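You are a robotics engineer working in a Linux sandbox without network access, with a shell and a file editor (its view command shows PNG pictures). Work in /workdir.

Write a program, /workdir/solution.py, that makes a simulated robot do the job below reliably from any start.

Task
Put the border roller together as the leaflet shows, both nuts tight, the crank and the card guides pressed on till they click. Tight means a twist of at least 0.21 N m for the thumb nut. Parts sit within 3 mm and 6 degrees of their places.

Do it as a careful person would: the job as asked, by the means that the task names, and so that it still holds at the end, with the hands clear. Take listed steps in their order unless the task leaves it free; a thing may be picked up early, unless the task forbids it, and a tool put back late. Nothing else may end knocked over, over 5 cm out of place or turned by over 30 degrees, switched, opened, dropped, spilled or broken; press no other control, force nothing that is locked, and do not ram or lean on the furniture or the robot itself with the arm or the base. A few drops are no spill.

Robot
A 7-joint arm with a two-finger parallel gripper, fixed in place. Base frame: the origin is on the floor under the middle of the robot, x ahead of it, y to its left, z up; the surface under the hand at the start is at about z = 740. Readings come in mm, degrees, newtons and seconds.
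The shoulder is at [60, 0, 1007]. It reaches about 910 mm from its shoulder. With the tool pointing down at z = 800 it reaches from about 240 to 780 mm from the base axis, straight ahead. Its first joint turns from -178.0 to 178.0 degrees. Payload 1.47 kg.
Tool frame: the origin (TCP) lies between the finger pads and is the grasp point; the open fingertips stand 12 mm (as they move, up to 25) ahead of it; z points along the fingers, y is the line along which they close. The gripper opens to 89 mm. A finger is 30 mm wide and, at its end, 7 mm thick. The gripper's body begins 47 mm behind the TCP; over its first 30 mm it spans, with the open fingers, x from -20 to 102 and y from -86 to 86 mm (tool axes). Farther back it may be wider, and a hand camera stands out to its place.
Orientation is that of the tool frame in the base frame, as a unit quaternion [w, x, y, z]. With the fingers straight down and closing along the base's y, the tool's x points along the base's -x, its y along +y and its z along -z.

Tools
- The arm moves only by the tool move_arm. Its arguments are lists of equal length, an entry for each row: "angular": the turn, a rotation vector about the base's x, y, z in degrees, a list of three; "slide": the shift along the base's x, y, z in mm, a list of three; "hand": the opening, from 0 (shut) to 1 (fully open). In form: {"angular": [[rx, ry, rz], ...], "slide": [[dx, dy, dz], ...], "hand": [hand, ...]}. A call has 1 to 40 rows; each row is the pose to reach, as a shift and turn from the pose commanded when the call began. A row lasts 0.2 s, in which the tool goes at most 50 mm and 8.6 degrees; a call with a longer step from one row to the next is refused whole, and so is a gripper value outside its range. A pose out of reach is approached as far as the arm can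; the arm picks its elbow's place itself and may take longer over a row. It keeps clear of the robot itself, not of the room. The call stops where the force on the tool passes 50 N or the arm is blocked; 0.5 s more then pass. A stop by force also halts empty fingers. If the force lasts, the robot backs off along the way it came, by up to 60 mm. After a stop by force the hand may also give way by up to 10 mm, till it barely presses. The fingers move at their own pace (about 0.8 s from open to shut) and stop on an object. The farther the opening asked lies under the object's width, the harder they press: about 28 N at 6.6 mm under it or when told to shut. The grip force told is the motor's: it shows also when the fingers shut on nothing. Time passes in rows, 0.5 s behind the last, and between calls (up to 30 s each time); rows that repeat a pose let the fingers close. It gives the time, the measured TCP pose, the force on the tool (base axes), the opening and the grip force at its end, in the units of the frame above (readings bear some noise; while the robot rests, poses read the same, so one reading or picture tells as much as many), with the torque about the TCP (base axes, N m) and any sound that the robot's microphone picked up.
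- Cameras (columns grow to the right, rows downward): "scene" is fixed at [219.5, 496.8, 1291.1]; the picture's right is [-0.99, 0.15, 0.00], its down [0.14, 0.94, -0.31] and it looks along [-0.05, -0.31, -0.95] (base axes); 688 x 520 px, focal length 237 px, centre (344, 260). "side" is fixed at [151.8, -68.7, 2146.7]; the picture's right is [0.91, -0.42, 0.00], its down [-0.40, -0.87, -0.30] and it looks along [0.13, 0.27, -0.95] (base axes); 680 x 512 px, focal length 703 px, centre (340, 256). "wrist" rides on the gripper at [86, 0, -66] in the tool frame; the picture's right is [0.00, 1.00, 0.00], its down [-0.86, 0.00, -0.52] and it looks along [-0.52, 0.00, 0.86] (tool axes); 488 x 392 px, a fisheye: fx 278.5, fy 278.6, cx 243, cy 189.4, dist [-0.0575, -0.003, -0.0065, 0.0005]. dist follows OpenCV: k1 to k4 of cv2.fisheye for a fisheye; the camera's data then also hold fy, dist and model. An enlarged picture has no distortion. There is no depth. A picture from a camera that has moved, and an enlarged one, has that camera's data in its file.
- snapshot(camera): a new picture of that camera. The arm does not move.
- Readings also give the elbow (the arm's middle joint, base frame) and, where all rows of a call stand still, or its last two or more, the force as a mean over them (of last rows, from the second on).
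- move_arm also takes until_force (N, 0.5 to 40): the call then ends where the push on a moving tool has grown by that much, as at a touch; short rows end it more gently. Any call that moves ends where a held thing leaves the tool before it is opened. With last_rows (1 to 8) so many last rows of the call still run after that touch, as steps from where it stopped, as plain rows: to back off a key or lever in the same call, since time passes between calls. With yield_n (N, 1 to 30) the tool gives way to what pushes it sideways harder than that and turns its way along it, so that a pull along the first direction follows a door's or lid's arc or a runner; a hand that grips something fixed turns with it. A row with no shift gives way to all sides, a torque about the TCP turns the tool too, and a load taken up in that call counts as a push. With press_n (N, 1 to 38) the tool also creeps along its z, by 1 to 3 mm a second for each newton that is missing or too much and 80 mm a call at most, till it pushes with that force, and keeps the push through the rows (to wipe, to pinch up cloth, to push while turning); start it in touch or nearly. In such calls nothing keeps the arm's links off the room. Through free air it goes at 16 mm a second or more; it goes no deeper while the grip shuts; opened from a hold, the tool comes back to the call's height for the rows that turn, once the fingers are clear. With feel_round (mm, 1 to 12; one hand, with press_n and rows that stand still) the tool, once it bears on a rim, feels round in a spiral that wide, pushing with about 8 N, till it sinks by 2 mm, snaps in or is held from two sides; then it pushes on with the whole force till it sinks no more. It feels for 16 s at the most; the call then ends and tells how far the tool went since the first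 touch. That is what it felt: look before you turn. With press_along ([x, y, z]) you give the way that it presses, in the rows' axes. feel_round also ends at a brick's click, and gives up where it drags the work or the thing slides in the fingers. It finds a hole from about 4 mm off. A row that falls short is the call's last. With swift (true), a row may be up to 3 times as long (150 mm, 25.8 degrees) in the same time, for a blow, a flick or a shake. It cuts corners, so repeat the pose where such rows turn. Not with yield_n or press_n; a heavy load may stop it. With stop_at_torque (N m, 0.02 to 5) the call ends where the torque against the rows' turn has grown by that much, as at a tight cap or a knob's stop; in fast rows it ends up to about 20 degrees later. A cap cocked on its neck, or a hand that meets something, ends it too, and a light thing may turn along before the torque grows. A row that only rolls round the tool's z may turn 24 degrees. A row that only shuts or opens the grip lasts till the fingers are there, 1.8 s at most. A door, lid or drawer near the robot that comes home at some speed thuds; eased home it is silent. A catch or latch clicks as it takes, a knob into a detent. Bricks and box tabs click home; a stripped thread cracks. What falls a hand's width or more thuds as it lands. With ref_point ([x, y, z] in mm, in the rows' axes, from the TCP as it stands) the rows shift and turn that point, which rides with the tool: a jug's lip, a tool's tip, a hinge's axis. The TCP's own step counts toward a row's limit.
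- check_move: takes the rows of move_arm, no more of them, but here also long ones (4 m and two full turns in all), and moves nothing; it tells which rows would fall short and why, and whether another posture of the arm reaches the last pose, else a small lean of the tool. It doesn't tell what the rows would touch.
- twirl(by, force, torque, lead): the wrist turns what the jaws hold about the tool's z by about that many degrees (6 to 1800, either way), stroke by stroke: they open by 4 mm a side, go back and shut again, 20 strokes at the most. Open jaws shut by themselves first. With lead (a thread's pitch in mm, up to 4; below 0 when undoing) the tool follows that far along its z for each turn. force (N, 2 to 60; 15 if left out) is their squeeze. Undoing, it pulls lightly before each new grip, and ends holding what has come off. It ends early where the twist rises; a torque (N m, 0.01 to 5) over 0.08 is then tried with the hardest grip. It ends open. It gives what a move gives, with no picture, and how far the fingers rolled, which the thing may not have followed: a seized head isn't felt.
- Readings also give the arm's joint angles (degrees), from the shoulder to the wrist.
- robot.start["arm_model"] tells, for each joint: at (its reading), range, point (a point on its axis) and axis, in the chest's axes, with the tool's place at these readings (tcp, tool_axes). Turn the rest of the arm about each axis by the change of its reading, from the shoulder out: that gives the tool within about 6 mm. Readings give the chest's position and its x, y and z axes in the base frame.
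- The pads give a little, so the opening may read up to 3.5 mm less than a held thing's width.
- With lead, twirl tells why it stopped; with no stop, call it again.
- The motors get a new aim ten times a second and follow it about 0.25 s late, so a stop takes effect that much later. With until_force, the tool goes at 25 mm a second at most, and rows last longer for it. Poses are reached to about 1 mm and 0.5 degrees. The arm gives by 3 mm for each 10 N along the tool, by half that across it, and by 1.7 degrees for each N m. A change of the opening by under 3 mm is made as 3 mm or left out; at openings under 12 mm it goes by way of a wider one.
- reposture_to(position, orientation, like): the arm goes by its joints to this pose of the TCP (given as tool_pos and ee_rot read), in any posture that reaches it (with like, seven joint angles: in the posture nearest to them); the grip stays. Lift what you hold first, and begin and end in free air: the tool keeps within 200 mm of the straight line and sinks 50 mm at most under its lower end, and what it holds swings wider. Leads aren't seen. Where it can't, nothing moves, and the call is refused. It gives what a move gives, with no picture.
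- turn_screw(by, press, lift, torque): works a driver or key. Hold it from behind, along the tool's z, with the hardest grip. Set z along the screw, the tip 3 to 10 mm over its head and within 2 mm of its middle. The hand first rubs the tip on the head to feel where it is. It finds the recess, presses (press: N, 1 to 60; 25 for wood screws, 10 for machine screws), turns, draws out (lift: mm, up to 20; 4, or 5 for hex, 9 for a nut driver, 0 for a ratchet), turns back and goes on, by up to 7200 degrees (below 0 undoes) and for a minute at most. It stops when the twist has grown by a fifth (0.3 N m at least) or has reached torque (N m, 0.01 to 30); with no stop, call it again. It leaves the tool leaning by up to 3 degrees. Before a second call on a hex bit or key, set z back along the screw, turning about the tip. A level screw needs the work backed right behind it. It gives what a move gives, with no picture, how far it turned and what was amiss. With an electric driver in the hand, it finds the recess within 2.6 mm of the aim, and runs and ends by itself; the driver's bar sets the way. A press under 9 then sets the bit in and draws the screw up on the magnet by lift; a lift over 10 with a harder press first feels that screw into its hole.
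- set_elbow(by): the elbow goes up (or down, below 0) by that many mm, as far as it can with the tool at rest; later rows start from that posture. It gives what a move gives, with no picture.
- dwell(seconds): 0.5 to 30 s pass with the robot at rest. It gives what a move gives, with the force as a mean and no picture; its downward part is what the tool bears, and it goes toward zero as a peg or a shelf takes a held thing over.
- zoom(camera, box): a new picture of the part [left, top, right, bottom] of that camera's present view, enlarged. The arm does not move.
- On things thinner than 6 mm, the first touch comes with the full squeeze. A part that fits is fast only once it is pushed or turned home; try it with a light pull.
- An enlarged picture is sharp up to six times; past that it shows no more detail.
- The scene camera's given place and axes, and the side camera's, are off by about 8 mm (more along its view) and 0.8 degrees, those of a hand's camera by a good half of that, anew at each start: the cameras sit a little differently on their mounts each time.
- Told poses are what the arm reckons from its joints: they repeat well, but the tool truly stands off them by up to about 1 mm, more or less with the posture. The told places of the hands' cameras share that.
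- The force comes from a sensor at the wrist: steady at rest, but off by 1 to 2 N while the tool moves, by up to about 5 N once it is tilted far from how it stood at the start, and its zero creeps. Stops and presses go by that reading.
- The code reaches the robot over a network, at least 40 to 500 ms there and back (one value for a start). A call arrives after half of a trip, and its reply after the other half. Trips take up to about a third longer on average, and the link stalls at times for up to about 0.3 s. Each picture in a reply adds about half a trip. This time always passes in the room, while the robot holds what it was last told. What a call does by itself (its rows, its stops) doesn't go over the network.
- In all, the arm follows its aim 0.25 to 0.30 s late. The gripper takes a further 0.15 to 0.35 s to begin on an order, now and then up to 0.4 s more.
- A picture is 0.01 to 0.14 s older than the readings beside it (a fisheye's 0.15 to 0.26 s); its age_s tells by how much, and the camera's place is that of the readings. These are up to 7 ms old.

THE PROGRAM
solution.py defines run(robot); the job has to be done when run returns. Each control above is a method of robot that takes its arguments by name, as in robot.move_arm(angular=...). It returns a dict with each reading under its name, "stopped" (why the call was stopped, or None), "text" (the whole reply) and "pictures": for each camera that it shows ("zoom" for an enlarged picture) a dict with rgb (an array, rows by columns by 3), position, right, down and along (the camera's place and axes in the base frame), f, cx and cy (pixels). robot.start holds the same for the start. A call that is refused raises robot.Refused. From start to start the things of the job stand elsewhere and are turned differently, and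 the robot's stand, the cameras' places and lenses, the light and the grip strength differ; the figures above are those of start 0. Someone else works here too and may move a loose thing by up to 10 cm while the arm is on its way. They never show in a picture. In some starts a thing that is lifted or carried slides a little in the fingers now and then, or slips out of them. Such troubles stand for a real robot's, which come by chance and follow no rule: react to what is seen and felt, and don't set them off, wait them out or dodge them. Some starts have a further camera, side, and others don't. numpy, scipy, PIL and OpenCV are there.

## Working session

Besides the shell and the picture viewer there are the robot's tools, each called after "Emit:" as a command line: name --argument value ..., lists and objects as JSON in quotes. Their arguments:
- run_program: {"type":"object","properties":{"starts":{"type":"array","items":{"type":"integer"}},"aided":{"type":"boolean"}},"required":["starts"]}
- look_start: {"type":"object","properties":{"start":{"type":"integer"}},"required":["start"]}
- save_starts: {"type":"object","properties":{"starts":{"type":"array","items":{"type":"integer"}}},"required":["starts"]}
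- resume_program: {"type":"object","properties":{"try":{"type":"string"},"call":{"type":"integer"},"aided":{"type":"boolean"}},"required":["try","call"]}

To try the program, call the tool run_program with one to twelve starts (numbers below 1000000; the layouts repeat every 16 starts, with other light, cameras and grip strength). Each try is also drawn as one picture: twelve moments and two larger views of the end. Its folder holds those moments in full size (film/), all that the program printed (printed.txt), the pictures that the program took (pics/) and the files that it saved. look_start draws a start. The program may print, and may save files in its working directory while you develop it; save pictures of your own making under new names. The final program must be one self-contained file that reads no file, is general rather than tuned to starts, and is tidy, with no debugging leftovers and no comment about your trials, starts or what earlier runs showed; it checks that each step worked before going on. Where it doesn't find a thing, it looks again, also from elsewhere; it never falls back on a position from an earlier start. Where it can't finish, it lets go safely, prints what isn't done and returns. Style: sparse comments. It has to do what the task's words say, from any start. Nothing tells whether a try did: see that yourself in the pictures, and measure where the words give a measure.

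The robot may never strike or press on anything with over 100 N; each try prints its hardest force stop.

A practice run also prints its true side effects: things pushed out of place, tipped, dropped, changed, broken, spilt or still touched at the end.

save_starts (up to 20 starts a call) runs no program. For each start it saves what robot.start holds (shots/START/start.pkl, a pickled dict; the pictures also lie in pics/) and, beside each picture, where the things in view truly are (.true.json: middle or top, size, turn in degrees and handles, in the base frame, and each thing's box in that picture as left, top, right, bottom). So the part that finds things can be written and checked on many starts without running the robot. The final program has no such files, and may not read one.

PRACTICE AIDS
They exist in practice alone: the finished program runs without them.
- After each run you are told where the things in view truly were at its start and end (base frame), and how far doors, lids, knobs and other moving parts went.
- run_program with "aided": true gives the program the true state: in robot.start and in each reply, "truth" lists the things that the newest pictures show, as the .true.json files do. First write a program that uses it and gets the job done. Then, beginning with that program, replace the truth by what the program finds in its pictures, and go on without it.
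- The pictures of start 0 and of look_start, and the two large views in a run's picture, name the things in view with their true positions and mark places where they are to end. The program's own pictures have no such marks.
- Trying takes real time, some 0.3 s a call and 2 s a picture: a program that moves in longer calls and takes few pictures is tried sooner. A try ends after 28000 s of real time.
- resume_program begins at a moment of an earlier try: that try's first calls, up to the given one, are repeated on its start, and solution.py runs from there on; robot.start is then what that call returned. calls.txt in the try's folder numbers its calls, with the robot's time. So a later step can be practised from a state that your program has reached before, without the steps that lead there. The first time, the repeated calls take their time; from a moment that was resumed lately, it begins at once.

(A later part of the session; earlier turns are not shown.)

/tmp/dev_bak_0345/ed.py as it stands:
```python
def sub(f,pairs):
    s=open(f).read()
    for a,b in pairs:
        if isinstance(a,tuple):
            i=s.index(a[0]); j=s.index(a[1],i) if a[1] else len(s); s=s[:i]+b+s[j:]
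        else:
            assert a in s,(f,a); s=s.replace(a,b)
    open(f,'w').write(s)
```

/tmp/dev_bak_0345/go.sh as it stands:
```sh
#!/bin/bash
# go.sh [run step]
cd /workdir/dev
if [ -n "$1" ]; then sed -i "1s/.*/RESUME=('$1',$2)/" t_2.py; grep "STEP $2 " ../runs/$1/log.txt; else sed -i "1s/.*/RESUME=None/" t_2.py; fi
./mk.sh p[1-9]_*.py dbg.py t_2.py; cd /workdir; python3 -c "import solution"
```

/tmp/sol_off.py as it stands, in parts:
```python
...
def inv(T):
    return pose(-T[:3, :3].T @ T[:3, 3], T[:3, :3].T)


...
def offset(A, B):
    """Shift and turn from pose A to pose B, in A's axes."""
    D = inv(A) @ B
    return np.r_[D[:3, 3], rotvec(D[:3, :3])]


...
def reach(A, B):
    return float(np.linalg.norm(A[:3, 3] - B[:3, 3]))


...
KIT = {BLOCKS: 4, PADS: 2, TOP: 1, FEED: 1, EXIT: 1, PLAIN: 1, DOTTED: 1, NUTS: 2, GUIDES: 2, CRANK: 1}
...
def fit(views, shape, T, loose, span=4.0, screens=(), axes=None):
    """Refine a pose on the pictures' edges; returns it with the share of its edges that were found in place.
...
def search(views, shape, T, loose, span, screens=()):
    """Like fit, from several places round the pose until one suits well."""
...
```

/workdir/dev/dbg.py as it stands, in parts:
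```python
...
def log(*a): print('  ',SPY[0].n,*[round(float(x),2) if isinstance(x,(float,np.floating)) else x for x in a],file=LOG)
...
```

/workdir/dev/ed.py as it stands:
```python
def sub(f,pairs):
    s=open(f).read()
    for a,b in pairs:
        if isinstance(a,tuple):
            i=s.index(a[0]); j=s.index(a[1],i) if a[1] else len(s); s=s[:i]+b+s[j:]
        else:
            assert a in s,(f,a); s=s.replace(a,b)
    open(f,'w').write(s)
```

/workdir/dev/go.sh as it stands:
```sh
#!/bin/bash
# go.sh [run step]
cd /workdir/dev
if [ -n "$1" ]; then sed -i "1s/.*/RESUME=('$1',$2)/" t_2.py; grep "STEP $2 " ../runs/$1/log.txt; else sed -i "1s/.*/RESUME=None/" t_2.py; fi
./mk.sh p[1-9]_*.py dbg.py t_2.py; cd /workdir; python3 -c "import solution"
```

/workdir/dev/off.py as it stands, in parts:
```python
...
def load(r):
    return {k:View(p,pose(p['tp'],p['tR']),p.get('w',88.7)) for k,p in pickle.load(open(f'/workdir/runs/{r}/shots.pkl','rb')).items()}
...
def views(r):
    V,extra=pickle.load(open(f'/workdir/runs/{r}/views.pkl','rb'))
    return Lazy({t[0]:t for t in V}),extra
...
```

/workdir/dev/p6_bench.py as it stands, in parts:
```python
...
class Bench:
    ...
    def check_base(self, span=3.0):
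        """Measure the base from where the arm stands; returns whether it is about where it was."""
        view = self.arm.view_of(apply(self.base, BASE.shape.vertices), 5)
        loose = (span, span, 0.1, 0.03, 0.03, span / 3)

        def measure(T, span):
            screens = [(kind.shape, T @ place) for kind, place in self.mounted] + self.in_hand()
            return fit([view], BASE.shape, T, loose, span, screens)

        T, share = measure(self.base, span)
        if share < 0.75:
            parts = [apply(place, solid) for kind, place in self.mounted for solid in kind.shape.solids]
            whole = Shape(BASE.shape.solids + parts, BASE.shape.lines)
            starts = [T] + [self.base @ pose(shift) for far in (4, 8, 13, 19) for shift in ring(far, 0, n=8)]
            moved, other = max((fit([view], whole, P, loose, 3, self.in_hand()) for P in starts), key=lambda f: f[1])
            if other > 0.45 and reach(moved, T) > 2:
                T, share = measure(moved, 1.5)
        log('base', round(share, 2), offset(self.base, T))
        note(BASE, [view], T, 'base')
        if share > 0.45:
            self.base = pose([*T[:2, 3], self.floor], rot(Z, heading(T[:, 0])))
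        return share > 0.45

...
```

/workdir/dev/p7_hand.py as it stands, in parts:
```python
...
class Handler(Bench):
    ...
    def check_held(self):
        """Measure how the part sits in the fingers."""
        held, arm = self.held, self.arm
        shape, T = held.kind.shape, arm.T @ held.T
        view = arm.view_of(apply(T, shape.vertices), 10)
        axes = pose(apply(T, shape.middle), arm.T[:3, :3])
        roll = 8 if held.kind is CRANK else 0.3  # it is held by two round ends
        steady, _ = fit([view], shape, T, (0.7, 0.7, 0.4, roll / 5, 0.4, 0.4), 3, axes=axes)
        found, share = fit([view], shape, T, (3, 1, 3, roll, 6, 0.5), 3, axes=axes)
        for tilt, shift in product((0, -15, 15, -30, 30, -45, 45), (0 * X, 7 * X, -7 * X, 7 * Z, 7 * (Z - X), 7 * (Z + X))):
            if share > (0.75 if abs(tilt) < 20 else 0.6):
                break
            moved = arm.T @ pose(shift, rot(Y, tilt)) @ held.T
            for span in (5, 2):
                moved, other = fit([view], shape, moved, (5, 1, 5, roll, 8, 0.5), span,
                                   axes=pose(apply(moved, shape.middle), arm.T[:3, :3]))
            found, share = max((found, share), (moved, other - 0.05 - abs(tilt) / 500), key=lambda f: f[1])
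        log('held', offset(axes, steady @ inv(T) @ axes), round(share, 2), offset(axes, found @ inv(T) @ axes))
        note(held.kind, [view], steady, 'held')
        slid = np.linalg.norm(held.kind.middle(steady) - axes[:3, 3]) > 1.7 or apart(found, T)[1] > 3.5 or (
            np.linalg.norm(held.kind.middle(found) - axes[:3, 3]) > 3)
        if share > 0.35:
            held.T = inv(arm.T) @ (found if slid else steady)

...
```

```bash
cd /workdir/dev; sed -n '/STEP 14/,/STEP 15/p' ../runs/033_start123/log.txt | cut -c1-150 | tail -14; sed -n '/STEP 5/,/STEP 6/p' ../runs/033_start124/log.txt | cut -c1-170;  sed -n '/STEP 6/,/STEP 7/p' ../runs/033_start128/log.txt | cut -c1-170 | tail -12; sed -n '/STEP 1 /,/STEP 2/p' ../runs/033_start127/log.txt | cut -c1-170 | head
```

```text
   592 twirl 0.01 fingers rolled: 900.0 | strokes: 6 {'fingers rolled': 900.0, 'strokes': 6}
   593 twirl -0.09 fingers rolled: 231.0 | strokes: 4 | stopped: the twist at the wrist rose to the torque asked for {'fingers rolled': 231.0, 'stroke
   596 base 0.27 [ 1.02  0.44 -0.    0.   -0.   -0.27]
   597 sits None 0.98 0.99 [1.7  2.84 0.68] 0.17
   601 sits 140 0.98 1.0 [1.39 2.33 0.81] 0.59
   604 sits 230 0.98 0.97 [1.91 2.88 0.37] 0.33
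   608 sits 40 0.99 1.0 [ 1.64  2.38 -0.01] 0.48
   608 MISHAP the thumb nut is not tight 10 ['fasten', 'tighten']
   612 base 0.85 [ 1.97  1.79  0.   -0.   -0.    1.2 ]
   615 sits 140 0.99 1.0 [ 0.41 -0.06  0.  ] 0.98
   622 twirl 5.41 fingers rolled: 1.0 | strokes: 2 | stopped: the twist at the wrist rose to the torque asked for {'fingers rolled': 1.0, 'strokes': 2
   625 base 0.73 [-0.74  0.11 -0.01  0.   -0.    0.12]
   626 sits None 1.0 0.93 [0.58 0.17 0.34] 0.41
STEP 15 crank 626 108
STEP 5 card guide 210 51
   215 examine card guide [0.99, 0.99] (0, 4.353408482428142e-06) [338.89 101.09 752.94]
   218 take False lean 10 0.97 [ 0.01 -0.29 -0.48  0.45 -0.   -0.  ] [338.33 101.26 752.96]
   223 gripped 14.1 [-0.46  0.22  0.5  -0.16 -0.15 -0.14]
   227 held [-0.43 -0.74 -0.27 -0.   -0.03 -0.02] 0.85 [-2.4  -1.55  1.24 -0.   -8.64 -0.07]
   230 laid -0.83
   236 examine card guide [0.99, 1.0] (0, 4.9783130603797145e-06) [555.46 -55.17 752.94]
   242 take True lean 65 0.99 [ 0.    0.49  1.42 -0.58  0.01 -0.  ] [554.94 -56.59 752.95]
   246 gripped 14.1 [ 0.3  -0.12  0.45 -0.13 -0.05 -0.05]
   253 held [-0.1  -0.75 -0.07  0.   -0.02 -0.01] 0.83 [-4.61 -1.53  3.93 -0.03 -5.53  0.04]
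   254 base 0.78 [-2.1   1.4   0.01 -0.01 -0.    0.03]
   255 play 0.98 [-0.07  0.11  0.15 -0.08 -0.01  0.08]
   258 held [ 0.03 -0.21  0.02 -0.    0.    0.01] 0.85 [-0.   -0.22  0.05 -0.01  0.05  0.01]
   259 base 0.83 [ 0.13 -0.    0.01 -0.01 -0.    0.02]
   260 play 0.95 [ 0.06  0.02  0.12 -0.05  0.    0.08]
   263 hover 0 [ 0.19 -0.43 -0.06 -0.19 -0.14  0.23]
   264 seat 1.65 [-1.5 -0.7  4.3] []
   265 again 1.55 [-3.6 -1.7 10.9]
   267 held [ 0.12  0.25  0.08 -0.    0.01  0.01] 0.85 [-0.1   0.25  0.29 -0.01 -0.19  0.01]
   268 base 0.79 [-0.24  0.1  -0.01 -0.01 -0.    0.  ]
   269 play 0.94 [ 0.14  0.13  0.11 -0.06  0.   -0.09]
   271 hover 1.2 [ 0.2  -0.6  -0.07 -0.28 -0.13  0.  ]
   272 seat 1.44 [-2.  -1.   4.8] []
   273 again 1.54 [-3.2 -1.6 10.2]
   275 held [ 0.01 -0.02  0.04 -0.    0.    0.01] 0.85 [-0.27 -0.02  0.3  -0.01 -0.47  0.01]
   276 base 0.83 [ 0.28  0.06 -0.01 -0.01 -0.   -0.02]
   277 play 0.94 [-0.06  0.19  0.14 -0.05  0.01 -0.1 ]
   281 held [-0.08 -0.26 -0.03 -0.   -0.    0.01] 0.85 [-0.06 -0.26 -0.05 -0.02  0.02  0.02]
   282 base 0.84 [ 0.09 -0.29  0.   -0.01 -0.   -0.01]
   283 play 0.93 [-0.01  0.21  0.17 -0.05  0.01 -0.09]
   284 hover -1.2 [-0.29 -0.11  0.1  -0.24 -0.14  0.11]
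   285 seat 1.48 [-1.7 -1.   4.3] []
   286 again 1.38 [-2.6 -1.1  8.8]
   288 held [ 0.02  0.24  0.02 -0.    0.    0.01] 0.83 [-0.03  0.25  0.07 -0.01  0.    0.01]
   289 base 0.82 [-0.24  0.42  0.02 -0.01 -0.    0.04]
   290 play 0.94 [ 0.28  0.16  0.18 -0.05  0.02 -0.12]
   293 held [-0.01 -0.25 -0.   -0.    0.    0.01] 0.86 [ 0.04 -0.25 -0.05 -0.01  0.2   0.01]
   294 base 0.84 [ 0.03 -0.21  0.01 -0.01 -0.   -0.02]
   295 play 0.96 [ 0.18  0.21  0.13 -0.05  0.01 -0.07]
   295 hover 2.4 [ 0.4  -0.1  -0.14 -0.35 -0.12  0.05]
   296 seat 1.51 [-1.6 -1.2  3.4] []
   297 again 1.51 [-3.9 -2.4  9.2]
   299 held [-0.14  0.08 -0.05 -0.   -0.    0.01] 0.83 [-0.11  0.08 -0.08 -0.01 -0.07  0.01]
   300 base 0.84 [-0.06 -0.02  0.01 -0.01 -0.   -0.04]
   301 play 0.94 [ 0.04  0.23  0.18 -0.05  0.02 -0.06]
   304 held [-0.02  0.06 -0.01 -0.   -0.    0.01] 0.84 [ 0.01  0.06 -0.04 -0.01 -0.05  0.02]
   305 base 0.83 [ 0.18  0.03  0.01 -0.01 -0.    0.05]
   306 play 0.95 [ 0.08  0.24  0.2  -0.05  0.02 -0.09]
   306 hover -2.4 [ 0.23 -0.15 -0.08 -0.26 -0.09 -0.01]
   307 seat 1.44 [-1.5 -0.9  4.2] []
   308 again 1.34 [-3.2 -1.4 10.6]
   309 MISHAP the card guide does not go into its place 10 ['mount', 'seat']
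   314 base 0.83 [ 0.47  0.49  0.04  0.01  0.   -0.16]
   318 held [ 0.48 -0.14  0.27 -0.    0.02  0.01] 0.84 [ 0.04 -0.15  0.72 -0.01  0.34  0.01]
   319 base 0.84 [-0.78 -0.58 -0.01 -0.01 -0.    0.15]
   320 play 0.93 [-0.09  0.24  0.06 -0.06 -0.   -0.09]
   323 hover 0 [ 0.28  0.82 -0.1  -0.15  0.11 -0.03]
   324 seat 2.39 [-1.   0.   4.7] []
   325 again 2.19 [-3.  -1.2 10.5]
   327 held [-0.02  0.19  0.01 -0.   -0.    0.01] 0.84 [-0.27  0.19  0.22 -0.01 -0.06  0.02]
   328 base 0.77 [ 0.13  0.39  0.02 -0.01 -0.   -0.02]
   329 play 0.89 [ 0.26  0.3   0.24 -0.04  0.03 -0.1 ]
   331 held [-0.13 -0.01  0.05 -0.    0.02  0.02] 0.84 [-0.58 -0.03  0.46 -0.01  0.03  0.02]
   332 base 0.81 [-0.07 -0.42  0.01 -0.01 -0.   -0.  ]
   333 play 0.94 [ 0.16  0.23  0.2  -0.05  0.02 -0.08]
   333 hover 1.2 [-0.45 -0.08  0.16 -0.1   0.01 -0.06]
   334 seat 2.12 [-1.9 -1.2  5. ] []
   335 again 2.02 [-3.1 -1.5 10.2]
   337 held [-0.08  0.04  0.05 -0.    0.01  0.02] 0.83 [-0.57  0.03  0.51 -0.01 -0.28  0.02]
   338 base 0.81 [ 0.09  0.14  0.01 -0.01 -0.    0.01]
   339 play 0.94 [ 0.06  0.23  0.17 -0.05  0.02 -0.11]
   341 held [-0.06 -0.02  0.05 -0.    0.01  0.01] 0.88 [-0.38 -0.02  0.34 -0.01  0.04  0.02]
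   342 base 0.82 [ 0.03 -0.2   0.01 -0.01 -0.   -0.  ]
   343 play 0.94 [ 0.01  0.18  0.15 -0.05  0.01 -0.09]
   344 hover -1.2 [ 0.4   0.27 -0.14 -0.12  0.04 -0.05]
   345 seat 2.24 [-2.2 -1.4  5.5] []
   346 again 1.74 [-2.9 -1.5 10.3]
   348 held [-0.42 -0.09 -0.17 -0.   -0.01  0.01] 0.83 [-0.33 -0.09 -0.44 -0.01 -2.31  0.01]
   349 base 0.81 [ 0.25  0.27  0.01 -0.01 -0.   -0.01]
   350 play 0.94 [ 0.06  0.18  0.22 -0.05  0.02 -0.11]
   354 held [ 0.01 -0.   -0.07 -0.   -0.04  0.01] 0.83 [ 0.2  -0.   -0.31 -0.   -1.94  0.01]
   355 base 0.82 [ 0.08 -0.05  0.02 -0.01 -0.    0.  ]
   356 play 0.94 [ 0.11  0.2   0.23 -0.04  0.03 -0.11]
   357 hover 2.4 [-0.38  0.24  0.13 -0.17  0.08 -0.06]
   358 seat -1.3 [-0.8 -0.3 -1. ] []
   361 sits None 1.0 1.0 [-0.91  0.06  0.  ] 0.44
   367 press 0.5 ['snap']
STEP 6 card guide 369 57
   323 held [ 0.34 -0.02  0.12  0.    0.01 -0.04] 0.92 [ 0.39 -0.02 -0.    0.04  1.77 -0.06]
   324 base 0.36 [-0.86  0.35  0.02 -0.    0.   -0.27]
   324 MISHAP the base is not where it was 13 ['mount', 'seat', 'line_up']
   329 base 0.59 [ 1.06 -2.1   0.05  0.   -0.    0.02]
   333 held [ 0.33 -0.38  0.1   0.    0.02 -0.04] 0.97 [ 0.44 -0.47 -0.17  0.02  3.06 -0.03]
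   334 base 0.61 [-2.67  1.47  0.    0.01 -0.    0.01]
   335 play 0.95 [ 0.72 -0.01 -0.1   0.06 -0.02 -0.05]
   338 hover 0 [-0.19  0.3   0.09  0.03 -0.27 -0.02]
   339 seat -0.25 [ 0.3 -0.3  0.6] []
   342 sits None 1.0 1.0 [ 0.34 -0.22  0.  ] 0.23
   351 press 0.4 ['snap']
STEP 7 bearing block 353 67
STEP 1 bearing block 75 32
   80 examine bearing block [0.98, 0.98] (0, 0.00010785293685432903) [365.82 637.34 758.83]
   83 take True lean 0 0.97 [-0.13 -0.06  0.    0.    0.   -0.03] [365.94 637.26 758.83]
   87 no grip 0.0
   92 examine bearing block [0.25] (0, 27.918129592566153) [363.46 634.98 758.95]
   99 examine bearing block [0.73, 0.98, 0.98] (0, 0.00011946426029087863) [334.57 578.93 758.83]
   103 take True lean 0 0.71 [-1.72 -0.16  0.    0.   -0.   -0.04] [335.83 577.74 758.83]
   109 gripped 50.0 [ 0.34 -0.33  0.28  0.06 -0.15 -0.02]
   114 held [ 0.19 -1.04 -0.86  0.01  0.16 -0.39] 0.99 [ 0.52 -1.08 -1.22  0.08  0.07 -0.45]
   115 base 0.85 [ 0.01 -1.7   0.07 -0.    0.   -0.01]
```

```bash
cd /workdir/dev; cat > /tmp/e.py <<'E'
from ed import sub
sub('p6_bench.py',[("""            if other > 0.45 and reach(moved, T) > 2:
                T, share = measure(moved, 1.5)
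""","""            if other > 0.45 and (share < 0.5 or reach(moved, T) > 2):
                T, share = max(measure(moved, 1.5), (moved, min(other, 0.5)), key=lambda f: f[1])
""")])
E
PYTHONPATH=. python3 /tmp/e.py; cat > /tmp/h.py <<'E'
import sys; sys.path.insert(0,'/workdir/dev')
from off import *
from multiprocessing import Pool
import re
def one(r):
    cv2.setNumThreads(1)
    V,_=views(r); N=pickle.load(open(f'/workdir/runs/{r}/notes.pkl','rb')); K={k.name:k for k in KIT}
    L=[l for l in open(f'/workdir/runs/{r}/log.txt')]; out=[]
    for name,ns,T,tag in N:
        if tag!='held': continue
        i=next(i for i,l in enumerate(L) if l.split()[:2]==[str(ns[0]),'held'])
        v=[float(x) for x in re.findall(r'-?\d+\.\d*',L[i])]; st,sh,fo=np.array(v[:6]),v[6],np.array(v[7:])
        if np.linalg.norm(st[:3])>1.7 or np.linalg.norm(fo[3:])>3.5 or np.linalg.norm(fo[:3])>3:
            view=V[ns[0]]; k=K[name]
            s0=fit([view],k.shape,T,(.05,.05,.05,.05,.05,.05),1)[1]
            nxt=next((l.strip()[:34] for l in L[i+1:] if re.search('seat|laid|MISHAP',l)),'')
            out.append(f'{r[9:]}/{ns[0]} {name[:7]:7} st {np.linalg.norm(st[:3]):.1f} s0 {s0:.2f} found {sh:.2f} {fo[[0,1,2,3,4]].round(1)} -> {nxt}')
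    return out
if __name__=='__main__':
    with Pool(2) as p:
        for o in p.map(one,sys.argv[1:]):
            for l in o: print(l)
E
OMP_NUM_THREADS=1 python3 /tmp/h.py $(cd ../runs; ls -d 032_* 033_*)
```

```text
108/67 bearing st 2.3 s0 0.54 found 0.96 [ 0.4  0.2  3.2 -0.1  0.4] -> 70 seat 0.66 [-3.6 -2.1  5.5] []
111/593 pressur st 0.8 s0 0.93 found 0.90 [-0.3 -0.2 -0.8 -0.2  4.2] -> 600 seat 1.26 [ 0.4 -3.5  7.1] []
112/430 pressur st 0.9 s0 0.85 found 0.90 [-1.  -0.2 -0.2 -0.  -4.2] -> 437 seat 0.77 [-3.3 -4.6  7.9] []
114/338 card gu st 1.2 s0 0.74 found 0.99 [-0.4 -0.8 -1.8 -0.  -4.9] -> 341 laid -0.06
115/142 feed ta st 0.4 s0 0.27 found 0.86 [ 0.3  0.2  4.8 -0.1 -0.3] -> 146 seat 0.77 [-2.1 -1.5  6.9] []
117/396 exit ta st 0.2 s0 0.29 found 0.75 [-0.5 -0.2  1.1 -0.  -7. ] -> 399 laid 0.14
123/649 crank   st 1.1 s0 0.62 found 0.97 [-0.8  0.  -0.9  4.4 -3.8] -> 658 seat 0.29 [-7.1  3.8  2.5] ['s
124/227 card gu st 0.9 s0 0.71 found 0.85 [-2.4 -1.6  1.2 -0.  -8.6] -> 230 laid -0.83
124/253 card gu st 0.8 s0 0.74 found 0.83 [-4.6 -1.5  3.9 -0.  -5.5] -> 264 seat 1.65 [-1.5 -0.7  4.3] []
125/350 bearing st 0.4 s0 0.59 found 0.70 [-0.  -0.3  0.2  0.1  4.7] -> 353 laid -0.29
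127/479 dotted  st 0.6 s0 0.42 found 0.76 [ 2.9 -1.1 -2.6  0.   1.9] -> 485 seat 1.39 [-1.7 -0.3  5. ] []
130/64 bearing st 2.1 s0 0.53 found 0.99 [ 0.1 -0.3  3.3  0.1  0.1] -> 67 seat 0.52 [-1.5 -1.5  5.6] []
```

```bash
cd /workdir/dev; cat > /tmp/e.py <<'E'
from ed import sub
sub('p7_hand.py',[("        steady, _ = fit([view], shape, T, (0.7","        steady, steady_share = fit([view], shape, T, (0.7"),
("log('held', offset(axes, steady @ inv(T) @ axes), round(share, 2),","log('held', offset(axes, steady @ inv(T) @ axes), round(share, 2), round(steady_share, 2),"),
("(found if slid else steady)","(found if slid and share > steady_share + 0.12 else steady)")])
E
PYTHONPATH=. python3 /tmp/e.py; ./go.sh; sed -n '/STEP 3/,/STEP 4/p' ../runs/033_start130/log.txt | cut -c1-150 | head -12;  sed -n '/STEP 8/,/STEP 9/p' ../runs/033_start130/log.txt | cut -c1-150 | head -8; grep -h "beari:" ../runs/033_start130/log.txt
```

```text
STEP 3 feed table 119 30
   122 examine feed table [0.99] (0, 3.115981406865207e-05) [244.59 380.77 766.13]
   127 take True lean 0 0.87 [-0.32  0.35  0.46 -0.08 -0.14  0.04] [244.58 380.24 766.58]
   130 gripped 44.2 [ 0.17 -0.11  0.5   0.07  0.21 -0.04]
   131 STOP move_arm stopped in row 7: the held thing left the tool; the commanded pose is now the measured one [245.1, 380.0, 837.6] 32.6
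   131 MISHAP the part slipped out of the fingers 28 ['mount', 'fetch', 'take', 'go', 'line', 'rows', 'call']
   137 base 0.87 [-0.24  0.59  0.03 -0.    0.   -0.03]
   214 stray 0.86 [244.49 380.57 766.44] (0, 0.12181590604799448)
   218 examine feed table [0.99, 0.99, 0.99] (0, 0.00014166983861911212) [244.61 380.67 766.12]
   223 take True lean 0 0.97 [-0.32  0.09  0.01  0.    0.    0.  ] [244.77 380.38 766.13]
   226 gripped 44.2 [ 0.5   0.03  0.55 -0.21  0.09 -0.22]
   233 held [-0.43  0.09 -0.24 -0.01 -0.24 -0.04] 0.91 [-0.43  0.11 -0.25 -0.07 -0.25 -0.06]
STEP 8 bearing block 413 112
   463 stray 0.78 [ 72.13 589.42 758.05] (0, 10.27127790733487)
   466 examine bearing block [0.98, 0.98] (0, 10.022970029318031) [ 71.86 589.03 756.92]
   469 take True lean 10 0.95 [ 0.03  0.01  0.63  0.4   0.15 -0.02] [ 71.7  589.08 757.54]
   473 gripped 49.9 [ 0.19 -0.06 -0.2   0.1  -0.09 -0.14]
   479 held [-0.34 -0.01 -0.18 -0.01  0.36  0.05] 0.99 [-0.4  -0.01 -0.12 -0.08  0.91 -0.  ]
   480 base 0.94 [-0.03 -0.47 -0.04  0.    0.   -0.01]
   481 hover 0 [ 0.5  -0.31 -0.   -0.13 -0.26  0.07]
   47 beari: 0.70/0 0.68/0 0.50/3 0.49/0 | press: 0.82/0 0.79/0 | top b: 0.94/0 | feed : 0.51/0 | exit : 0.97/0 0.70/0 | plain: 0.60/0 | dotte: 0.59/0 | thumb: 0.84/0 0.81/0 | card : 0.80/0 0.79/0 | crank: 0.80/0
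```

Emit:
run_program --starts '[126,124,142,132,133,134,135,136,137,138,139,141]'

```text
start 126: the program ran to its end; ended at 1703 s after 762 calls; force stops 0; side effects: none; picture: runs/034_start126/film.png
truly, at the start (base frame, mm): roller base middle [264.0, 445.0, 798.0], turned -48.0 degrees; bearing block middle [274.0, 596.0, 759.0], turned -53.0 degrees; bearing block middle [-6.0, 487.0, 759.0], turned 90.0 degrees; bearing block middle [25.0, 572.0, 759.0], turned 46.0 degrees; bearing block middle [-31.0, 550.0, 759.0], turned 74.0 degrees; pressure pad middle [314.0, 235.0, 750.0], turned -170.0 degrees; pressure pad middle [617.0, 347.0, 750.0], turned 168.0 degrees; plain roller middle [399.0, 230.0, 766.0], turned 42.0 degrees; dotted roller middle [449.0, 264.0, 766.0], turned 42.0 degrees; feed table middle [168.0, 535.0, 766.0], turned -30.0 degrees; exit table middle [-91.0, 632.0, 763.0], turned 101.0 degrees; top bridge middle [95.0, 696.0, 752.0], turned -36.0 degrees; card guide middle [410.0, 528.0, 753.0], turned -46.0 degrees; card guide middle [153.0, 309.0, 753.0], turned 62.0 degrees; thumb nut middle [346.0, 90.0, 755.0], turned -48.0 degrees; thumb nut middle [472.0, 110.0, 755.0], turned 176.0 degrees
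truly, at the end (base frame, mm): roller base middle [264.0, 446.0, 798.0], turned -48.0 degrees; bearing block middle [302.0, 405.0, 777.0], turned -48.0 degrees; bearing block middle [301.0, 405.0, 804.0], turned -47.0 degrees; bearing block middle [227.0, 486.0, 777.0], turned 133.0 degrees; bearing block middle [227.0, 487.0, 804.0], turned 132.0 degrees; pressure pad middle [227.0, 486.0, 821.0], turned 133.0 degrees; pressure pad middle [301.0, 405.0, 821.0], turned 133.0 degrees; plain roller middle [264.0, 446.0, 785.0], turned 42.0 degrees; dotted roller middle [269.0, 440.0, 811.0], turned -138.0 degrees; feed table middle [224.0, 409.0, 777.0], turned -48.0 degrees; exit table middle [304.0, 482.0, 777.0], turned -47.0 degrees; top bridge middle [264.0, 446.0, 831.0], turned -48.0 degrees; card guide middle [208.0, 427.0, 803.0], turned -179.0 degrees; card guide middle [241.0, 392.0, 803.0], turned 1.0 degrees; thumb nut middle [314.0, 416.0, 846.0], turned -144.0 degrees; thumb nut middle [214.0, 475.0, 846.0], turned 173.0 degrees
DONE

start 124: the program ran to its end; ended at 1282 s after 566 calls; force stops 0; side effects: none; picture: runs/034_start124/film.png
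truly, at the start (base frame, mm): roller base middle [507.0, 203.0, 798.0], turned -143.0 degrees; bearing block middle [430.0, 82.0, 759.0], turned 59.0 degrees; bearing block middle [276.0, 405.0, 759.0], turned -151.0 degrees; bearing block middle [155.0, 313.0, 759.0], turned -38.0 degrees; bearing block middle [193.0, 432.0, 759.0], turned -141.0 degrees; pressure pad middle [231.0, 223.0, 750.0], turned -160.0 degrees; pressure pad middle [695.0, -109.0, 750.0], turned 179.0 degrees; plain roller middle [611.0, 16.0, 766.0], turned 43.0 degrees; dotted roller middle [661.0, 51.0, 766.0], turned 43.0 degrees; feed table middle [331.0, 317.0, 766.0], turned -126.0 degrees; exit table middle [236.0, 488.0, 766.0], turned 78.0 degrees; top bridge middle [406.0, 456.0, 752.0], turned -6.0 degrees; card guide middle [413.0, 157.0, 753.0], turned 71.0 degrees; card guide middle [339.0, 101.0, 753.0], turned 106.0 degrees; thumb nut middle [714.0, 63.0, 755.0], turned 43.0 degrees; thumb nut middle [771.0, -30.0, 755.0], turned -119.0 degrees
truly, at the end (base frame, mm): roller base middle [507.0, 203.0, 798.0], turned -143.0 degrees; bearing block middle [551.0, 236.0, 804.0], turned -143.0 degrees; bearing block middle [463.0, 170.0, 804.0], turned -143.0 degrees; bearing block middle [551.0, 236.0, 777.0], turned 37.0 degrees; bearing block middle [463.0, 170.0, 777.0], turned -143.0 degrees; pressure pad middle [551.0, 236.0, 821.0], turned 37.0 degrees; pressure pad middle [463.0, 170.0, 821.0], turned -143.0 degrees; plain roller middle [507.0, 203.0, 785.0], turned -53.0 degrees; dotted roller middle [501.0, 198.0, 811.0], turned 127.0 degrees; feed table middle [475.0, 246.0, 777.0], turned -143.0 degrees; exit table middle [539.0, 160.0, 777.0], turned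 37.0 degrees; top bridge middle [507.0, 203.0, 831.0], turned 37.0 degrees; card guide middle [494.0, 260.0, 803.0], turned 47.0 degrees; card guide middle [456.0, 232.0, 803.0], turned 167.0 degrees; thumb nut middle [541.0, 250.0, 846.0], turned -10.0 degrees; thumb nut middle [473.0, 156.0, 846.0], turned 125.0 degrees
DONE

start 142: the program ran to its end; ended at 1473 s after 618 calls; force stops 0; side effects: none; picture: runs/034_start142/film.png
truly, at the start (base frame, mm): roller base middle [264.0, 445.0, 798.0], turned -48.0 degrees; bearing block middle [274.0, 596.0, 759.0], turned -53.0 degrees; bearing block middle [-6.0, 487.0, 759.0], turned 90.0 degrees; bearing block middle [25.0, 572.0, 759.0], turned 46.0 degrees; bearing block middle [-31.0, 550.0, 759.0], turned 74.0 degrees; pressure pad middle [314.0, 235.0, 750.0], turned -170.0 degrees; pressure pad middle [617.0, 347.0, 750.0], turned 168.0 degrees; plain roller middle [399.0, 230.0, 766.0], turned 42.0 degrees; dotted roller middle [449.0, 264.0, 766.0], turned 42.0 degrees; feed table middle [168.0, 535.0, 766.0], turned -30.0 degrees; exit table middle [-91.0, 632.0, 763.0], turned 101.0 degrees; top bridge middle [95.0, 696.0, 752.0], turned -36.0 degrees; card guide middle [410.0, 528.0, 753.0], turned -46.0 degrees; card guide middle [153.0, 309.0, 753.0], turned 62.0 degrees; thumb nut middle [346.0, 90.0, 755.0], turned -48.0 degrees; thumb nut middle [472.0, 110.0, 755.0], turned 176.0 degrees
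truly, at the end (base frame, mm): roller base middle [264.0, 445.0, 798.0], turned -48.0 degrees; bearing block middle [301.0, 405.0, 777.0], turned -48.0 degrees; bearing block middle [228.0, 486.0, 804.0], turned -48.0 degrees; bearing block middle [228.0, 486.0, 777.0], turned 132.0 degrees; bearing block middle [302.0, 405.0, 804.0], turned -48.0 degrees; pressure pad middle [227.0, 485.0, 821.0], turned 132.0 degrees; pressure pad middle [301.0, 404.0, 821.0], turned -48.0 degrees; plain roller middle [264.0, 446.0, 785.0], turned 42.0 degrees; dotted roller middle [270.0, 440.0, 811.0], turned 42.0 degrees; feed table middle [224.0, 409.0, 777.0], turned 132.0 degrees; exit table middle [304.0, 481.0, 777.0], turned -48.0 degrees; top bridge middle [265.0, 445.0, 831.0], turned 132.0 degrees; card guide middle [208.0, 427.0, 803.0], turned 113.0 degrees; card guide middle [240.0, 391.0, 803.0], turned 61.0 degrees; thumb nut middle [314.0, 416.0, 846.0], turned -16.0 degrees; thumb nut middle [215.0, 474.0, 846.0], turned 71.0 degrees
DONE

start 132: the program ran to its end; ended at 1612 s after 751 calls; force stops 0; side effects: none; picture: runs/034_start132/film.png
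truly, at the start (base frame, mm): roller base middle [514.0, 330.0, 798.0], turned -47.0 degrees; bearing block middle [498.0, 165.0, 759.0], turned -134.0 degrees; bearing block middle [218.0, 554.0, 759.0], turned -145.0 degrees; bearing block middle [269.0, 433.0, 759.0], turned 113.0 degrees; bearing block middle [187.0, 483.0, 759.0], turned 57.0 degrees; pressure pad middle [711.0, 307.0, 750.0], turned 18.0 degrees; pressure pad middle [607.0, 60.0, 750.0], turned -173.0 degrees; plain roller middle [651.0, 116.0, 766.0], turned 43.0 degrees; dotted roller middle [701.0, 151.0, 766.0], turned 43.0 degrees; feed table middle [404.0, 410.0, 766.0], turned -146.0 degrees; exit table middle [341.0, 487.0, 766.0], turned 66.0 degrees; top bridge middle [431.0, 621.0, 752.0], turned -143.0 degrees; card guide middle [516.0, 467.0, 753.0], turned -73.0 degrees; card guide middle [452.0, 216.0, 753.0], turned 141.0 degrees; thumb nut middle [828.0, 183.0, 755.0], turned 64.0 degrees; thumb nut middle [627.0, -3.0, 755.0], turned -104.0 degrees
truly, at the end (base frame, mm): roller base middle [514.0, 330.0, 798.0], turned -47.0 degrees; bearing block middle [477.0, 371.0, 777.0], turned 133.0 degrees; bearing block middle [477.0, 370.0, 804.0], turned -47.0 degrees; bearing block middle [552.0, 290.0, 777.0], turned -47.0 degrees; bearing block middle [552.0, 290.0, 804.0], turned -47.0 degrees; pressure pad middle [477.0, 370.0, 821.0], turned 133.0 degrees; pressure pad middle [552.0, 291.0, 821.0], turned -47.0 degrees; plain roller middle [515.0, 331.0, 785.0], turned -137.0 degrees; dotted roller middle [520.0, 325.0, 811.0], turned 43.0 degrees; feed table middle [475.0, 294.0, 777.0], turned -47.0 degrees; exit table middle [554.0, 367.0, 777.0], turned -47.0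 degrees; top bridge middle [515.0, 330.0, 831.0], turned -47.0 degrees; card guide middle [491.0, 276.0, 803.0], turned 24.0 degrees; card guide middle [459.0, 311.0, 803.0], turned 0.0 degrees; thumb nut middle [464.0, 359.0, 846.0], turned -35.0 degrees; thumb nut middle [564.0, 302.0, 846.0], turned -83.0 degrees
DONE

start 133: the program ran to its end; ended at 1278 s after 563 calls; force stops 0; side effects: none; picture: runs/034_start133/film.png
truly, at the start (base frame, mm): roller base middle [472.0, 302.0, 798.0], turned -44.0 degrees; bearing block middle [530.0, 193.0, 759.0], turned 161.0 degrees; bearing block middle [205.0, 363.0, 759.0], turned -54.0 degrees; bearing block middle [388.0, 596.0, 759.0], turned 79.0 degrees; bearing block middle [195.0, 452.0, 759.0], turned -165.0 degrees; pressure pad middle [533.0, 104.0, 750.0], turned -168.0 degrees; pressure pad middle [747.0, 129.0, 750.0], turned 53.0 degrees; plain roller middle [620.0, 95.0, 766.0], turned 46.0 degrees; dotted roller middle [667.0, 132.0, 766.0], turned 46.0 degrees; feed table middle [393.0, 446.0, 766.0], turned -128.0 degrees; exit table middle [79.0, 458.0, 763.0], turned 59.0 degrees; top bridge middle [189.0, 550.0, 752.0], turned -42.0 degrees; card guide middle [305.0, 279.0, 753.0], turned 11.0 degrees; card guide middle [467.0, 484.0, 753.0], turned -132.0 degrees; thumb nut middle [551.0, 9.0, 755.0], turned -38.0 degrees; thumb nut middle [672.0, -61.0, 755.0], turned 147.0 degrees
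truly, at the end (base frame, mm): roller base middle [472.0, 302.0, 798.0], turned -44.0 degrees; bearing block middle [433.0, 341.0, 777.0], turned -44.0 degrees; bearing block middle [512.0, 264.0, 804.0], turned -44.0 degrees; bearing block middle [433.0, 341.0, 804.0], turned 136.0 degrees; bearing block middle [512.0, 265.0, 777.0], turned 136.0 degrees; pressure pad middle [432.0, 341.0, 821.0], turned -44.0 degrees; pressure pad middle [511.0, 264.0, 821.0], turned -44.0 degrees; plain roller middle [472.0, 303.0, 785.0], turned -134.0 degrees; dotted roller middle [478.0, 298.0, 811.0], turned -134.0 degrees; feed table middle [435.0, 264.0, 777.0], turned 136.0 degrees; exit table middle [510.0, 341.0, 777.0], turned -44.0 degrees; top bridge middle [473.0, 302.0, 831.0], turned -44.0 degrees; card guide middle [418.0, 281.0, 803.0], turned 5.0 degrees; card guide middle [452.0, 247.0, 803.0], turned 29.0 degrees; thumb nut middle [524.0, 276.0, 846.0], turned 164.0 degrees; thumb nut middle [421.0, 329.0, 846.0], turned 89.0 degrees
DONE

start 134: the program ran to its end; ended at 1394 s after 551 calls; force stops 0; side effects: none; picture: runs/034_start134/film.png
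truly, at the start (base frame, mm): roller base middle [408.0, -111.0, 798.0], turned -24.0 degrees; bearing block middle [348.0, 86.0, 759.0], turned -9.0 degrees; bearing block middle [435.0, 179.0, 759.0], turned 67.0 degrees; bearing block middle [274.0, 167.0, 759.0], turned -63.0 degrees; bearing block middle [347.0, 164.0, 759.0], turned -169.0 degrees; pressure pad middle [371.0, 21.0, 750.0], turned 95.0 degrees; pressure pad middle [425.0, -439.0, 750.0], turned -83.0 degrees; plain roller middle [392.0, -322.0, 766.0], turned 1.0 degrees; dotted roller middle [452.0, -330.0, 766.0], turned 1.0 degrees; feed table middle [436.0, 78.0, 766.0], turned -87.0 degrees; exit table middle [399.0, 283.0, 766.0], turned -20.0 degrees; top bridge middle [511.0, 170.0, 752.0], turned 84.0 degrees; card guide middle [582.0, -140.0, 753.0], turned 9.0 degrees; card guide middle [517.0, 38.0, 753.0], turned 17.0 degrees; thumb nut middle [307.0, -298.0, 755.0], turned -172.0 degrees; thumb nut middle [479.0, -465.0, 755.0], turned -90.0 degrees
truly, at the end (base frame, mm): roller base middle [407.0, -110.0, 798.0], turned -24.0 degrees; bearing block middle [357.0, -88.0, 777.0], turned 156.0 degrees; bearing block middle [457.0, -133.0, 777.0], turned -24.0 degrees; bearing block middle [457.0, -133.0, 804.0], turned -24.0 degrees; bearing block middle [357.0, -87.0, 804.0], turned 155.0 degrees; pressure pad middle [457.0, -133.0, 821.0], turned -24.0 degrees; pressure pad middle [357.0, -88.0, 821.0], turned -24.0 degrees; plain roller middle [407.0, -110.0, 785.0], turned -114.0 degrees; dotted roller middle [414.0, -112.0, 812.0], turned -115.0 degrees; feed table middle [385.0, -159.0, 777.0], turned -24.0 degrees; exit table middle [429.0, -61.0, 777.0], turned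 156.0 degrees; top bridge middle [407.0, -110.0, 831.0], turned -24.0 degrees; card guide middle [363.0, -149.0, 803.0], turned -36.0 degrees; card guide middle [406.0, -169.0, 803.0], turned -36.0 degrees; thumb nut middle [464.0, -117.0, 846.0], turned 132.0 degrees; thumb nut middle [350.0, -103.0, 846.0], turned 90.0 degrees
DONE

start 135: the program ran to its end; ended at 1184 s after 545 calls; force stops 0; side effects: none; picture: runs/034_start135/film.png
truly, at the start (base frame, mm): roller base middle [434.0, 183.0, 798.0], turned 9.0 degrees; bearing block middle [270.0, 246.0, 759.0], turned -45.0 degrees; bearing block middle [388.0, 397.0, 759.0], turned 23.0 degrees; bearing block middle [244.0, 378.0, 759.0], turned -138.0 degrees; bearing block middle [129.0, 365.0, 759.0], turned -125.0 degrees; pressure pad middle [517.0, 39.0, 750.0], turned 84.0 degrees; pressure pad middle [771.0, 55.0, 750.0], turned 156.0 degrees; plain roller middle [615.0, 26.0, 766.0], turned 45.0 degrees; dotted roller middle [663.0, 63.0, 766.0], turned 45.0 degrees; feed table middle [333.0, 325.0, 766.0], turned -45.0 degrees; exit table middle [145.0, 457.0, 763.0], turned 7.0 degrees; top bridge middle [290.0, 517.0, 752.0], turned 65.0 degrees; card guide middle [686.0, 225.0, 753.0], turned -148.0 degrees; card guide middle [540.0, 273.0, 753.0], turned -3.0 degrees; thumb nut middle [614.0, -164.0, 755.0], turned 103.0 degrees; thumb nut middle [672.0, -122.0, 755.0], turned 123.0 degrees
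truly, at the end (base frame, mm): roller base middle [434.0, 183.0, 798.0], turned 9.0 degrees; bearing block middle [489.0, 192.0, 777.0], turned 9.0 degrees; bearing block middle [380.0, 173.0, 777.0], turned 10.0 degrees; bearing block middle [489.0, 191.0, 804.0], turned -171.0 degrees; bearing block middle [380.0, 174.0, 804.0], turned -171.0 degrees; pressure pad middle [489.0, 191.0, 821.0], turned -171.0 degrees; pressure pad middle [380.0, 174.0, 821.0], turned -170.0 degrees; plain roller middle [435.0, 183.0, 785.0], turned 100.0 degrees; dotted roller middle [442.0, 184.0, 811.0], turned -81.0 degrees; feed table middle [443.0, 129.0, 777.0], turned -171.0 degrees; exit table middle [426.0, 236.0, 777.0], turned 9.0 degrees; top bridge middle [434.0, 182.0, 831.0], turned 9.0 degrees; card guide middle [467.0, 133.0, 803.0], turned 28.0 degrees; card guide middle [419.0, 125.0, 803.0], turned 80.0 degrees; thumb nut middle [486.0, 208.0, 846.0], turned 176.0 degrees; thumb nut middle [382.0, 157.0, 846.0], turned 55.0 degrees
DONE

start 136: the program ran to its end; ended at 1292 s after 593 calls; force stops 0; side effects: none; picture: runs/034_start136/film.png
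truly, at the start (base frame, mm): roller base middle [506.0, 274.0, 798.0], turned -43.0 degrees; bearing block middle [404.0, 160.0, 759.0], turned -43.0 degrees; bearing block middle [122.0, 393.0, 759.0], turned -61.0 degrees; bearing block middle [326.0, 564.0, 759.0], turned 72.0 degrees; bearing block middle [206.0, 305.0, 759.0], turned 44.0 degrees; pressure pad middle [555.0, 90.0, 750.0], turned 41.0 degrees; pressure pad middle [742.0, -25.0, 750.0], turned -167.0 degrees; plain roller middle [657.0, 70.0, 766.0], turned 47.0 degrees; dotted roller middle [705.0, 108.0, 766.0], turned 47.0 degrees; feed table middle [352.0, 228.0, 766.0], turned -32.0 degrees; exit table middle [227.0, 393.0, 766.0], turned 70.0 degrees; top bridge middle [397.0, 486.0, 752.0], turned -43.0 degrees; card guide middle [486.0, 145.0, 753.0], turned 110.0 degrees; card guide middle [399.0, 383.0, 753.0], turned 126.0 degrees; thumb nut middle [674.0, -93.0, 755.0], turned 72.0 degrees; thumb nut middle [823.0, 141.0, 755.0], turned 106.0 degrees
truly, at the end (base frame, mm): roller base middle [506.0, 274.0, 798.0], turned -43.0 degrees; bearing block middle [546.0, 237.0, 804.0], turned 136.0 degrees; bearing block middle [546.0, 237.0, 777.0], turned -43.0 degrees; bearing block middle [467.0, 312.0, 777.0], turned -43.0 degrees; bearing block middle [466.0, 312.0, 804.0], turned 137.0 degrees; pressure pad middle [467.0, 312.0, 821.0], turned -43.0 degrees; pressure pad middle [547.0, 236.0, 821.0], turned 136.0 degrees; plain roller middle [507.0, 274.0, 785.0], turned 47.0 degrees; dotted roller middle [512.0, 269.0, 811.0], turned -133.0 degrees; feed table middle [469.0, 235.0, 777.0], turned -43.0 degrees; exit table middle [544.0, 313.0, 777.0], turned 137.0 degrees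; top bridge middle [506.0, 275.0, 831.0], turned 137.0 degrees; card guide middle [452.0, 251.0, 803.0], turned 4.0 degrees; card guide middle [487.0, 218.0, 803.0], turned 5.0 degrees; thumb nut middle [558.0, 249.0, 846.0], turned -155.0 degrees; thumb nut middle [455.0, 299.0, 846.0], turned -132.0 degrees
DONE

start 137: the program ran to its end; ended at 1230 s after 585 calls; force stops 0; side effects: none; picture: runs/034_start137/film.png
truly, at the start (base frame, mm): roller base middle [430.0, 327.0, 798.0], turned -46.0 degrees; bearing block middle [243.0, 286.0, 759.0], turned -98.0 degrees; bearing block middle [145.0, 448.0, 759.0], turned 111.0 degrees; bearing block middle [193.0, 612.0, 759.0], turned -89.0 degrees; bearing block middle [75.0, 431.0, 759.0], turned 70.0 degrees; pressure pad middle [402.0, 121.0, 750.0], turned -83.0 degrees; pressure pad middle [628.0, 8.0, 750.0], turned -152.0 degrees; plain roller middle [570.0, 115.0, 766.0], turned 44.0 degrees; dotted roller middle [619.0, 150.0, 766.0], turned 44.0 degrees; feed table middle [320.0, 222.0, 766.0], turned 137.0 degrees; exit table middle [128.0, 554.0, 763.0], turned 160.0 degrees; top bridge middle [255.0, 411.0, 752.0], turned -13.0 degrees; card guide middle [649.0, 318.0, 753.0], turned -49.0 degrees; card guide middle [640.0, 264.0, 753.0], turned 58.0 degrees; thumb nut middle [570.0, 37.0, 755.0], turned -2.0 degrees; thumb nut middle [743.0, 114.0, 755.0], turned 107.0 degrees
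truly, at the end (base frame, mm): roller base middle [430.0, 327.0, 798.0], turned -46.0 degrees; bearing block middle [469.0, 288.0, 777.0], turned 134.0 degrees; bearing block middle [469.0, 287.0, 804.0], turned -46.0 degrees; bearing block middle [393.0, 367.0, 804.0], turned -46.0 degrees; bearing block middle [393.0, 367.0, 777.0], turned 134.0 degrees; pressure pad middle [392.0, 367.0, 821.0], turned -46.0 degrees; pressure pad middle [469.0, 287.0, 821.0], turned 134.0 degrees; plain roller middle [431.0, 328.0, 785.0], turned 44.0 degrees; dotted roller middle [436.0, 322.0, 811.0], turned -136.0 degrees; feed table middle [391.0, 290.0, 777.0], turned -46.0 degrees; exit table middle [470.0, 364.0, 777.0], turned -46.0 degrees; top bridge middle [431.0, 328.0, 831.0], turned -46.0 degrees; card guide middle [375.0, 308.0, 803.0], turned 29.0 degrees; card guide middle [408.0, 273.0, 803.0], turned 39.0 degrees; thumb nut middle [481.0, 299.0, 846.0], turned 1.0 degrees; thumb nut middle [380.0, 355.0, 846.0], turned 164.0 degrees
DONE

start 138: the program ran to its end; ended at 1384 s after 618 calls; force stops 0; side effects: none; picture: runs/034_start138/film.png
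truly, at the start (base frame, mm): roller base middle [451.0, 383.0, 798.0], turned -46.0 degrees; bearing block middle [407.0, 243.0, 759.0], turned -166.0 degrees; bearing block middle [164.0, 434.0, 759.0], turned -28.0 degrees; bearing block middle [220.0, 666.0, 759.0], turned -20.0 degrees; bearing block middle [115.0, 538.0, 759.0], turned 32.0 degrees; pressure pad middle [290.0, 349.0, 750.0], turned -151.0 degrees; pressure pad middle [655.0, 13.0, 747.0], turned -48.0 degrees; plain roller middle [593.0, 172.0, 766.0], turned 44.0 degrees; dotted roller middle [642.0, 208.0, 766.0], turned 44.0 degrees; feed table middle [343.0, 465.0, 766.0], turned 76.0 degrees; exit table middle [298.0, 545.0, 766.0], turned -125.0 degrees; top bridge middle [369.0, 697.0, 752.0], turned -63.0 degrees; card guide middle [543.0, 333.0, 753.0], turned 142.0 degrees; card guide middle [459.0, 525.0, 753.0], turned -61.0 degrees; thumb nut middle [579.0, 1.0, 755.0], turned -46.0 degrees; thumb nut middle [754.0, 222.0, 755.0], turned -50.0 degrees
truly, at the end (base frame, mm): roller base middle [451.0, 382.0, 798.0], turned -46.0 degrees; bearing block middle [413.0, 422.0, 777.0], turned 134.0 degrees; bearing block middle [489.0, 343.0, 777.0], turned -46.0 degrees; bearing block middle [413.0, 422.0, 804.0], turned 134.0 degrees; bearing block middle [489.0, 343.0, 804.0], turned -46.0 degrees; pressure pad middle [413.0, 422.0, 821.0], turned -46.0 degrees; pressure pad middle [489.0, 342.0, 821.0], turned -46.0 degrees; plain roller middle [452.0, 382.0, 785.0], turned 44.0 degrees; dotted roller middle [456.0, 377.0, 811.0], turned -136.0 degrees; feed table middle [412.0, 345.0, 777.0], turned 134.0 degrees; exit table middle [490.0, 420.0, 777.0], turned -46.0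 degrees; top bridge middle [450.0, 382.0, 831.0], turned -46.0 degrees; card guide middle [396.0, 362.0, 803.0], turned -159.0 degrees; card guide middle [429.0, 328.0, 803.0], turned 25.0 degrees; thumb nut middle [401.0, 410.0, 846.0], turned -4.0 degrees; thumb nut middle [501.0, 354.0, 846.0], turned -103.0 degrees
DONE

start 139: the program ran to its end; ended at 1714 s after 768 calls; force stops 0; side effects: none; picture: runs/034_start139/film.png
truly, at the start (base frame, mm): roller base middle [437.0, 256.0, 798.0], turned 139.0 degrees; bearing block middle [423.0, 401.0, 759.0], turned 166.0 degrees; bearing block middle [162.0, 555.0, 759.0], turned 120.0 degrees; bearing block middle [123.0, 472.0, 759.0], turned -4.0 degrees; bearing block middle [292.0, 466.0, 759.0], turned 128.0 degrees; pressure pad middle [516.0, 185.0, 750.0], turned 153.0 degrees; pressure pad middle [761.0, 174.0, 750.0], turned 60.0 degrees; plain roller middle [585.0, 111.0, 766.0], turned 45.0 degrees; dotted roller middle [633.0, 147.0, 766.0], turned 45.0 degrees; feed table middle [336.0, 356.0, 766.0], turned 20.0 degrees; exit table middle [239.0, 502.0, 766.0], turned 72.0 degrees; top bridge middle [340.0, 537.0, 752.0], turned -45.0 degrees; card guide middle [330.0, 438.0, 753.0], turned 28.0 degrees; card guide middle [555.0, 311.0, 753.0], turned -132.0 degrees; thumb nut middle [653.0, 14.0, 755.0], turned 160.0 degrees; thumb nut middle [536.0, -26.0, 755.0], turned 132.0 degrees
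truly, at the end (base frame, mm): roller base middle [437.0, 256.0, 798.0], turned 139.0 degrees; bearing block middle [396.0, 292.0, 804.0], turned 139.0 degrees; bearing block middle [396.0, 292.0, 777.0], turned 139.0 degrees; bearing block middle [479.0, 220.0, 804.0], turned 139.0 degrees; bearing block middle [479.0, 220.0, 777.0], turned 139.0 degrees; pressure pad middle [479.0, 220.0, 821.0], turned -41.0 degrees; pressure pad middle [396.0, 292.0, 821.0], turned -42.0 degrees; plain roller middle [438.0, 256.0, 785.0], turned 49.0 degrees; dotted roller middle [432.0, 261.0, 811.0], turned -131.0 degrees; feed table middle [473.0, 297.0, 777.0], turned -41.0 degrees; exit table middle [402.0, 215.0, 777.0], turned -41.0 degrees; top bridge middle [437.0, 256.0, 831.0], turned 139.0 degrees; card guide middle [491.0, 281.0, 803.0], turned 6.0 degrees; card guide middle [455.0, 312.0, 803.0], turned 88.0 degrees; thumb nut middle [490.0, 233.0, 846.0], turned -128.0 degrees; thumb nut middle [385.0, 279.0, 846.0], turned -54.0 degrees
DONE

start 141: the program ran to its end; ended at 1615 s after 637 calls; force stops 0; side effects: none; picture: runs/034_start141/film.png
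truly, at the start (base frame, mm): roller base middle [457.0, -111.0, 798.0], turned -90.0 degrees; bearing block middle [328.0, -219.0, 759.0], turned 123.0 degrees; bearing block middle [372.0, 62.0, 759.0], turned 42.0 degrees; bearing block middle [335.0, 274.0, 758.0], turned -47.0 degrees; bearing block middle [270.0, 165.0, 759.0], turned 14.0 degrees; pressure pad middle [583.0, -237.0, 750.0], turned 149.0 degrees; pressure pad middle [398.0, -488.0, 750.0], turned 160.0 degrees; plain roller middle [411.0, -361.0, 766.0], turned 0.0 degrees; dotted roller middle [471.0, -370.0, 766.0], turned 0.0 degrees; feed table middle [282.0, -32.0, 766.0], turned 98.0 degrees; exit table middle [447.0, 172.0, 766.0], turned 100.0 degrees; top bridge middle [629.0, 130.0, 752.0], turned 3.0 degrees; card guide middle [516.0, -292.0, 753.0], turned 135.0 degrees; card guide middle [524.0, 18.0, 753.0], turned -34.0 degrees; thumb nut middle [298.0, -444.0, 755.0], turned -137.0 degrees; thumb nut middle [503.0, -483.0, 755.0], turned -119.0 degrees
truly, at the end (base frame, mm): roller base middle [457.0, -111.0, 798.0], turned -90.0 degrees; bearing block middle [458.0, -166.0, 777.0], turned -90.0 degrees; bearing block middle [458.0, -57.0, 777.0], turned 90.0 degrees; bearing block middle [457.0, -167.0, 804.0], turned -90.0 degrees; bearing block middle [458.0, -56.0, 804.0], turned -90.0 degrees; pressure pad middle [458.0, -57.0, 821.0], turned 89.0 degrees; pressure pad middle [457.0, -166.0, 821.0], turned -91.0 degrees; plain roller middle [458.0, -112.0, 785.0], turned 0.0 degrees; dotted roller middle [458.0, -119.0, 811.0], turned 180.0 degrees; feed table middle [403.0, -111.0, 777.0], turned 90.0 degrees; exit table middle [511.0, -112.0, 777.0], turned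 90.0 degrees; top bridge middle [457.0, -111.0, 831.0], turned -90.0 degrees; card guide middle [403.0, -135.0, 803.0], turned -40.0 degrees; card guide middle [404.0, -87.0, 803.0], turned 160.0 degrees; thumb nut middle [474.0, -166.0, 846.0], turned 83.0 degrees; thumb nut middle [440.0, -56.0, 846.0], turned -151.0 degrees
DONE
```

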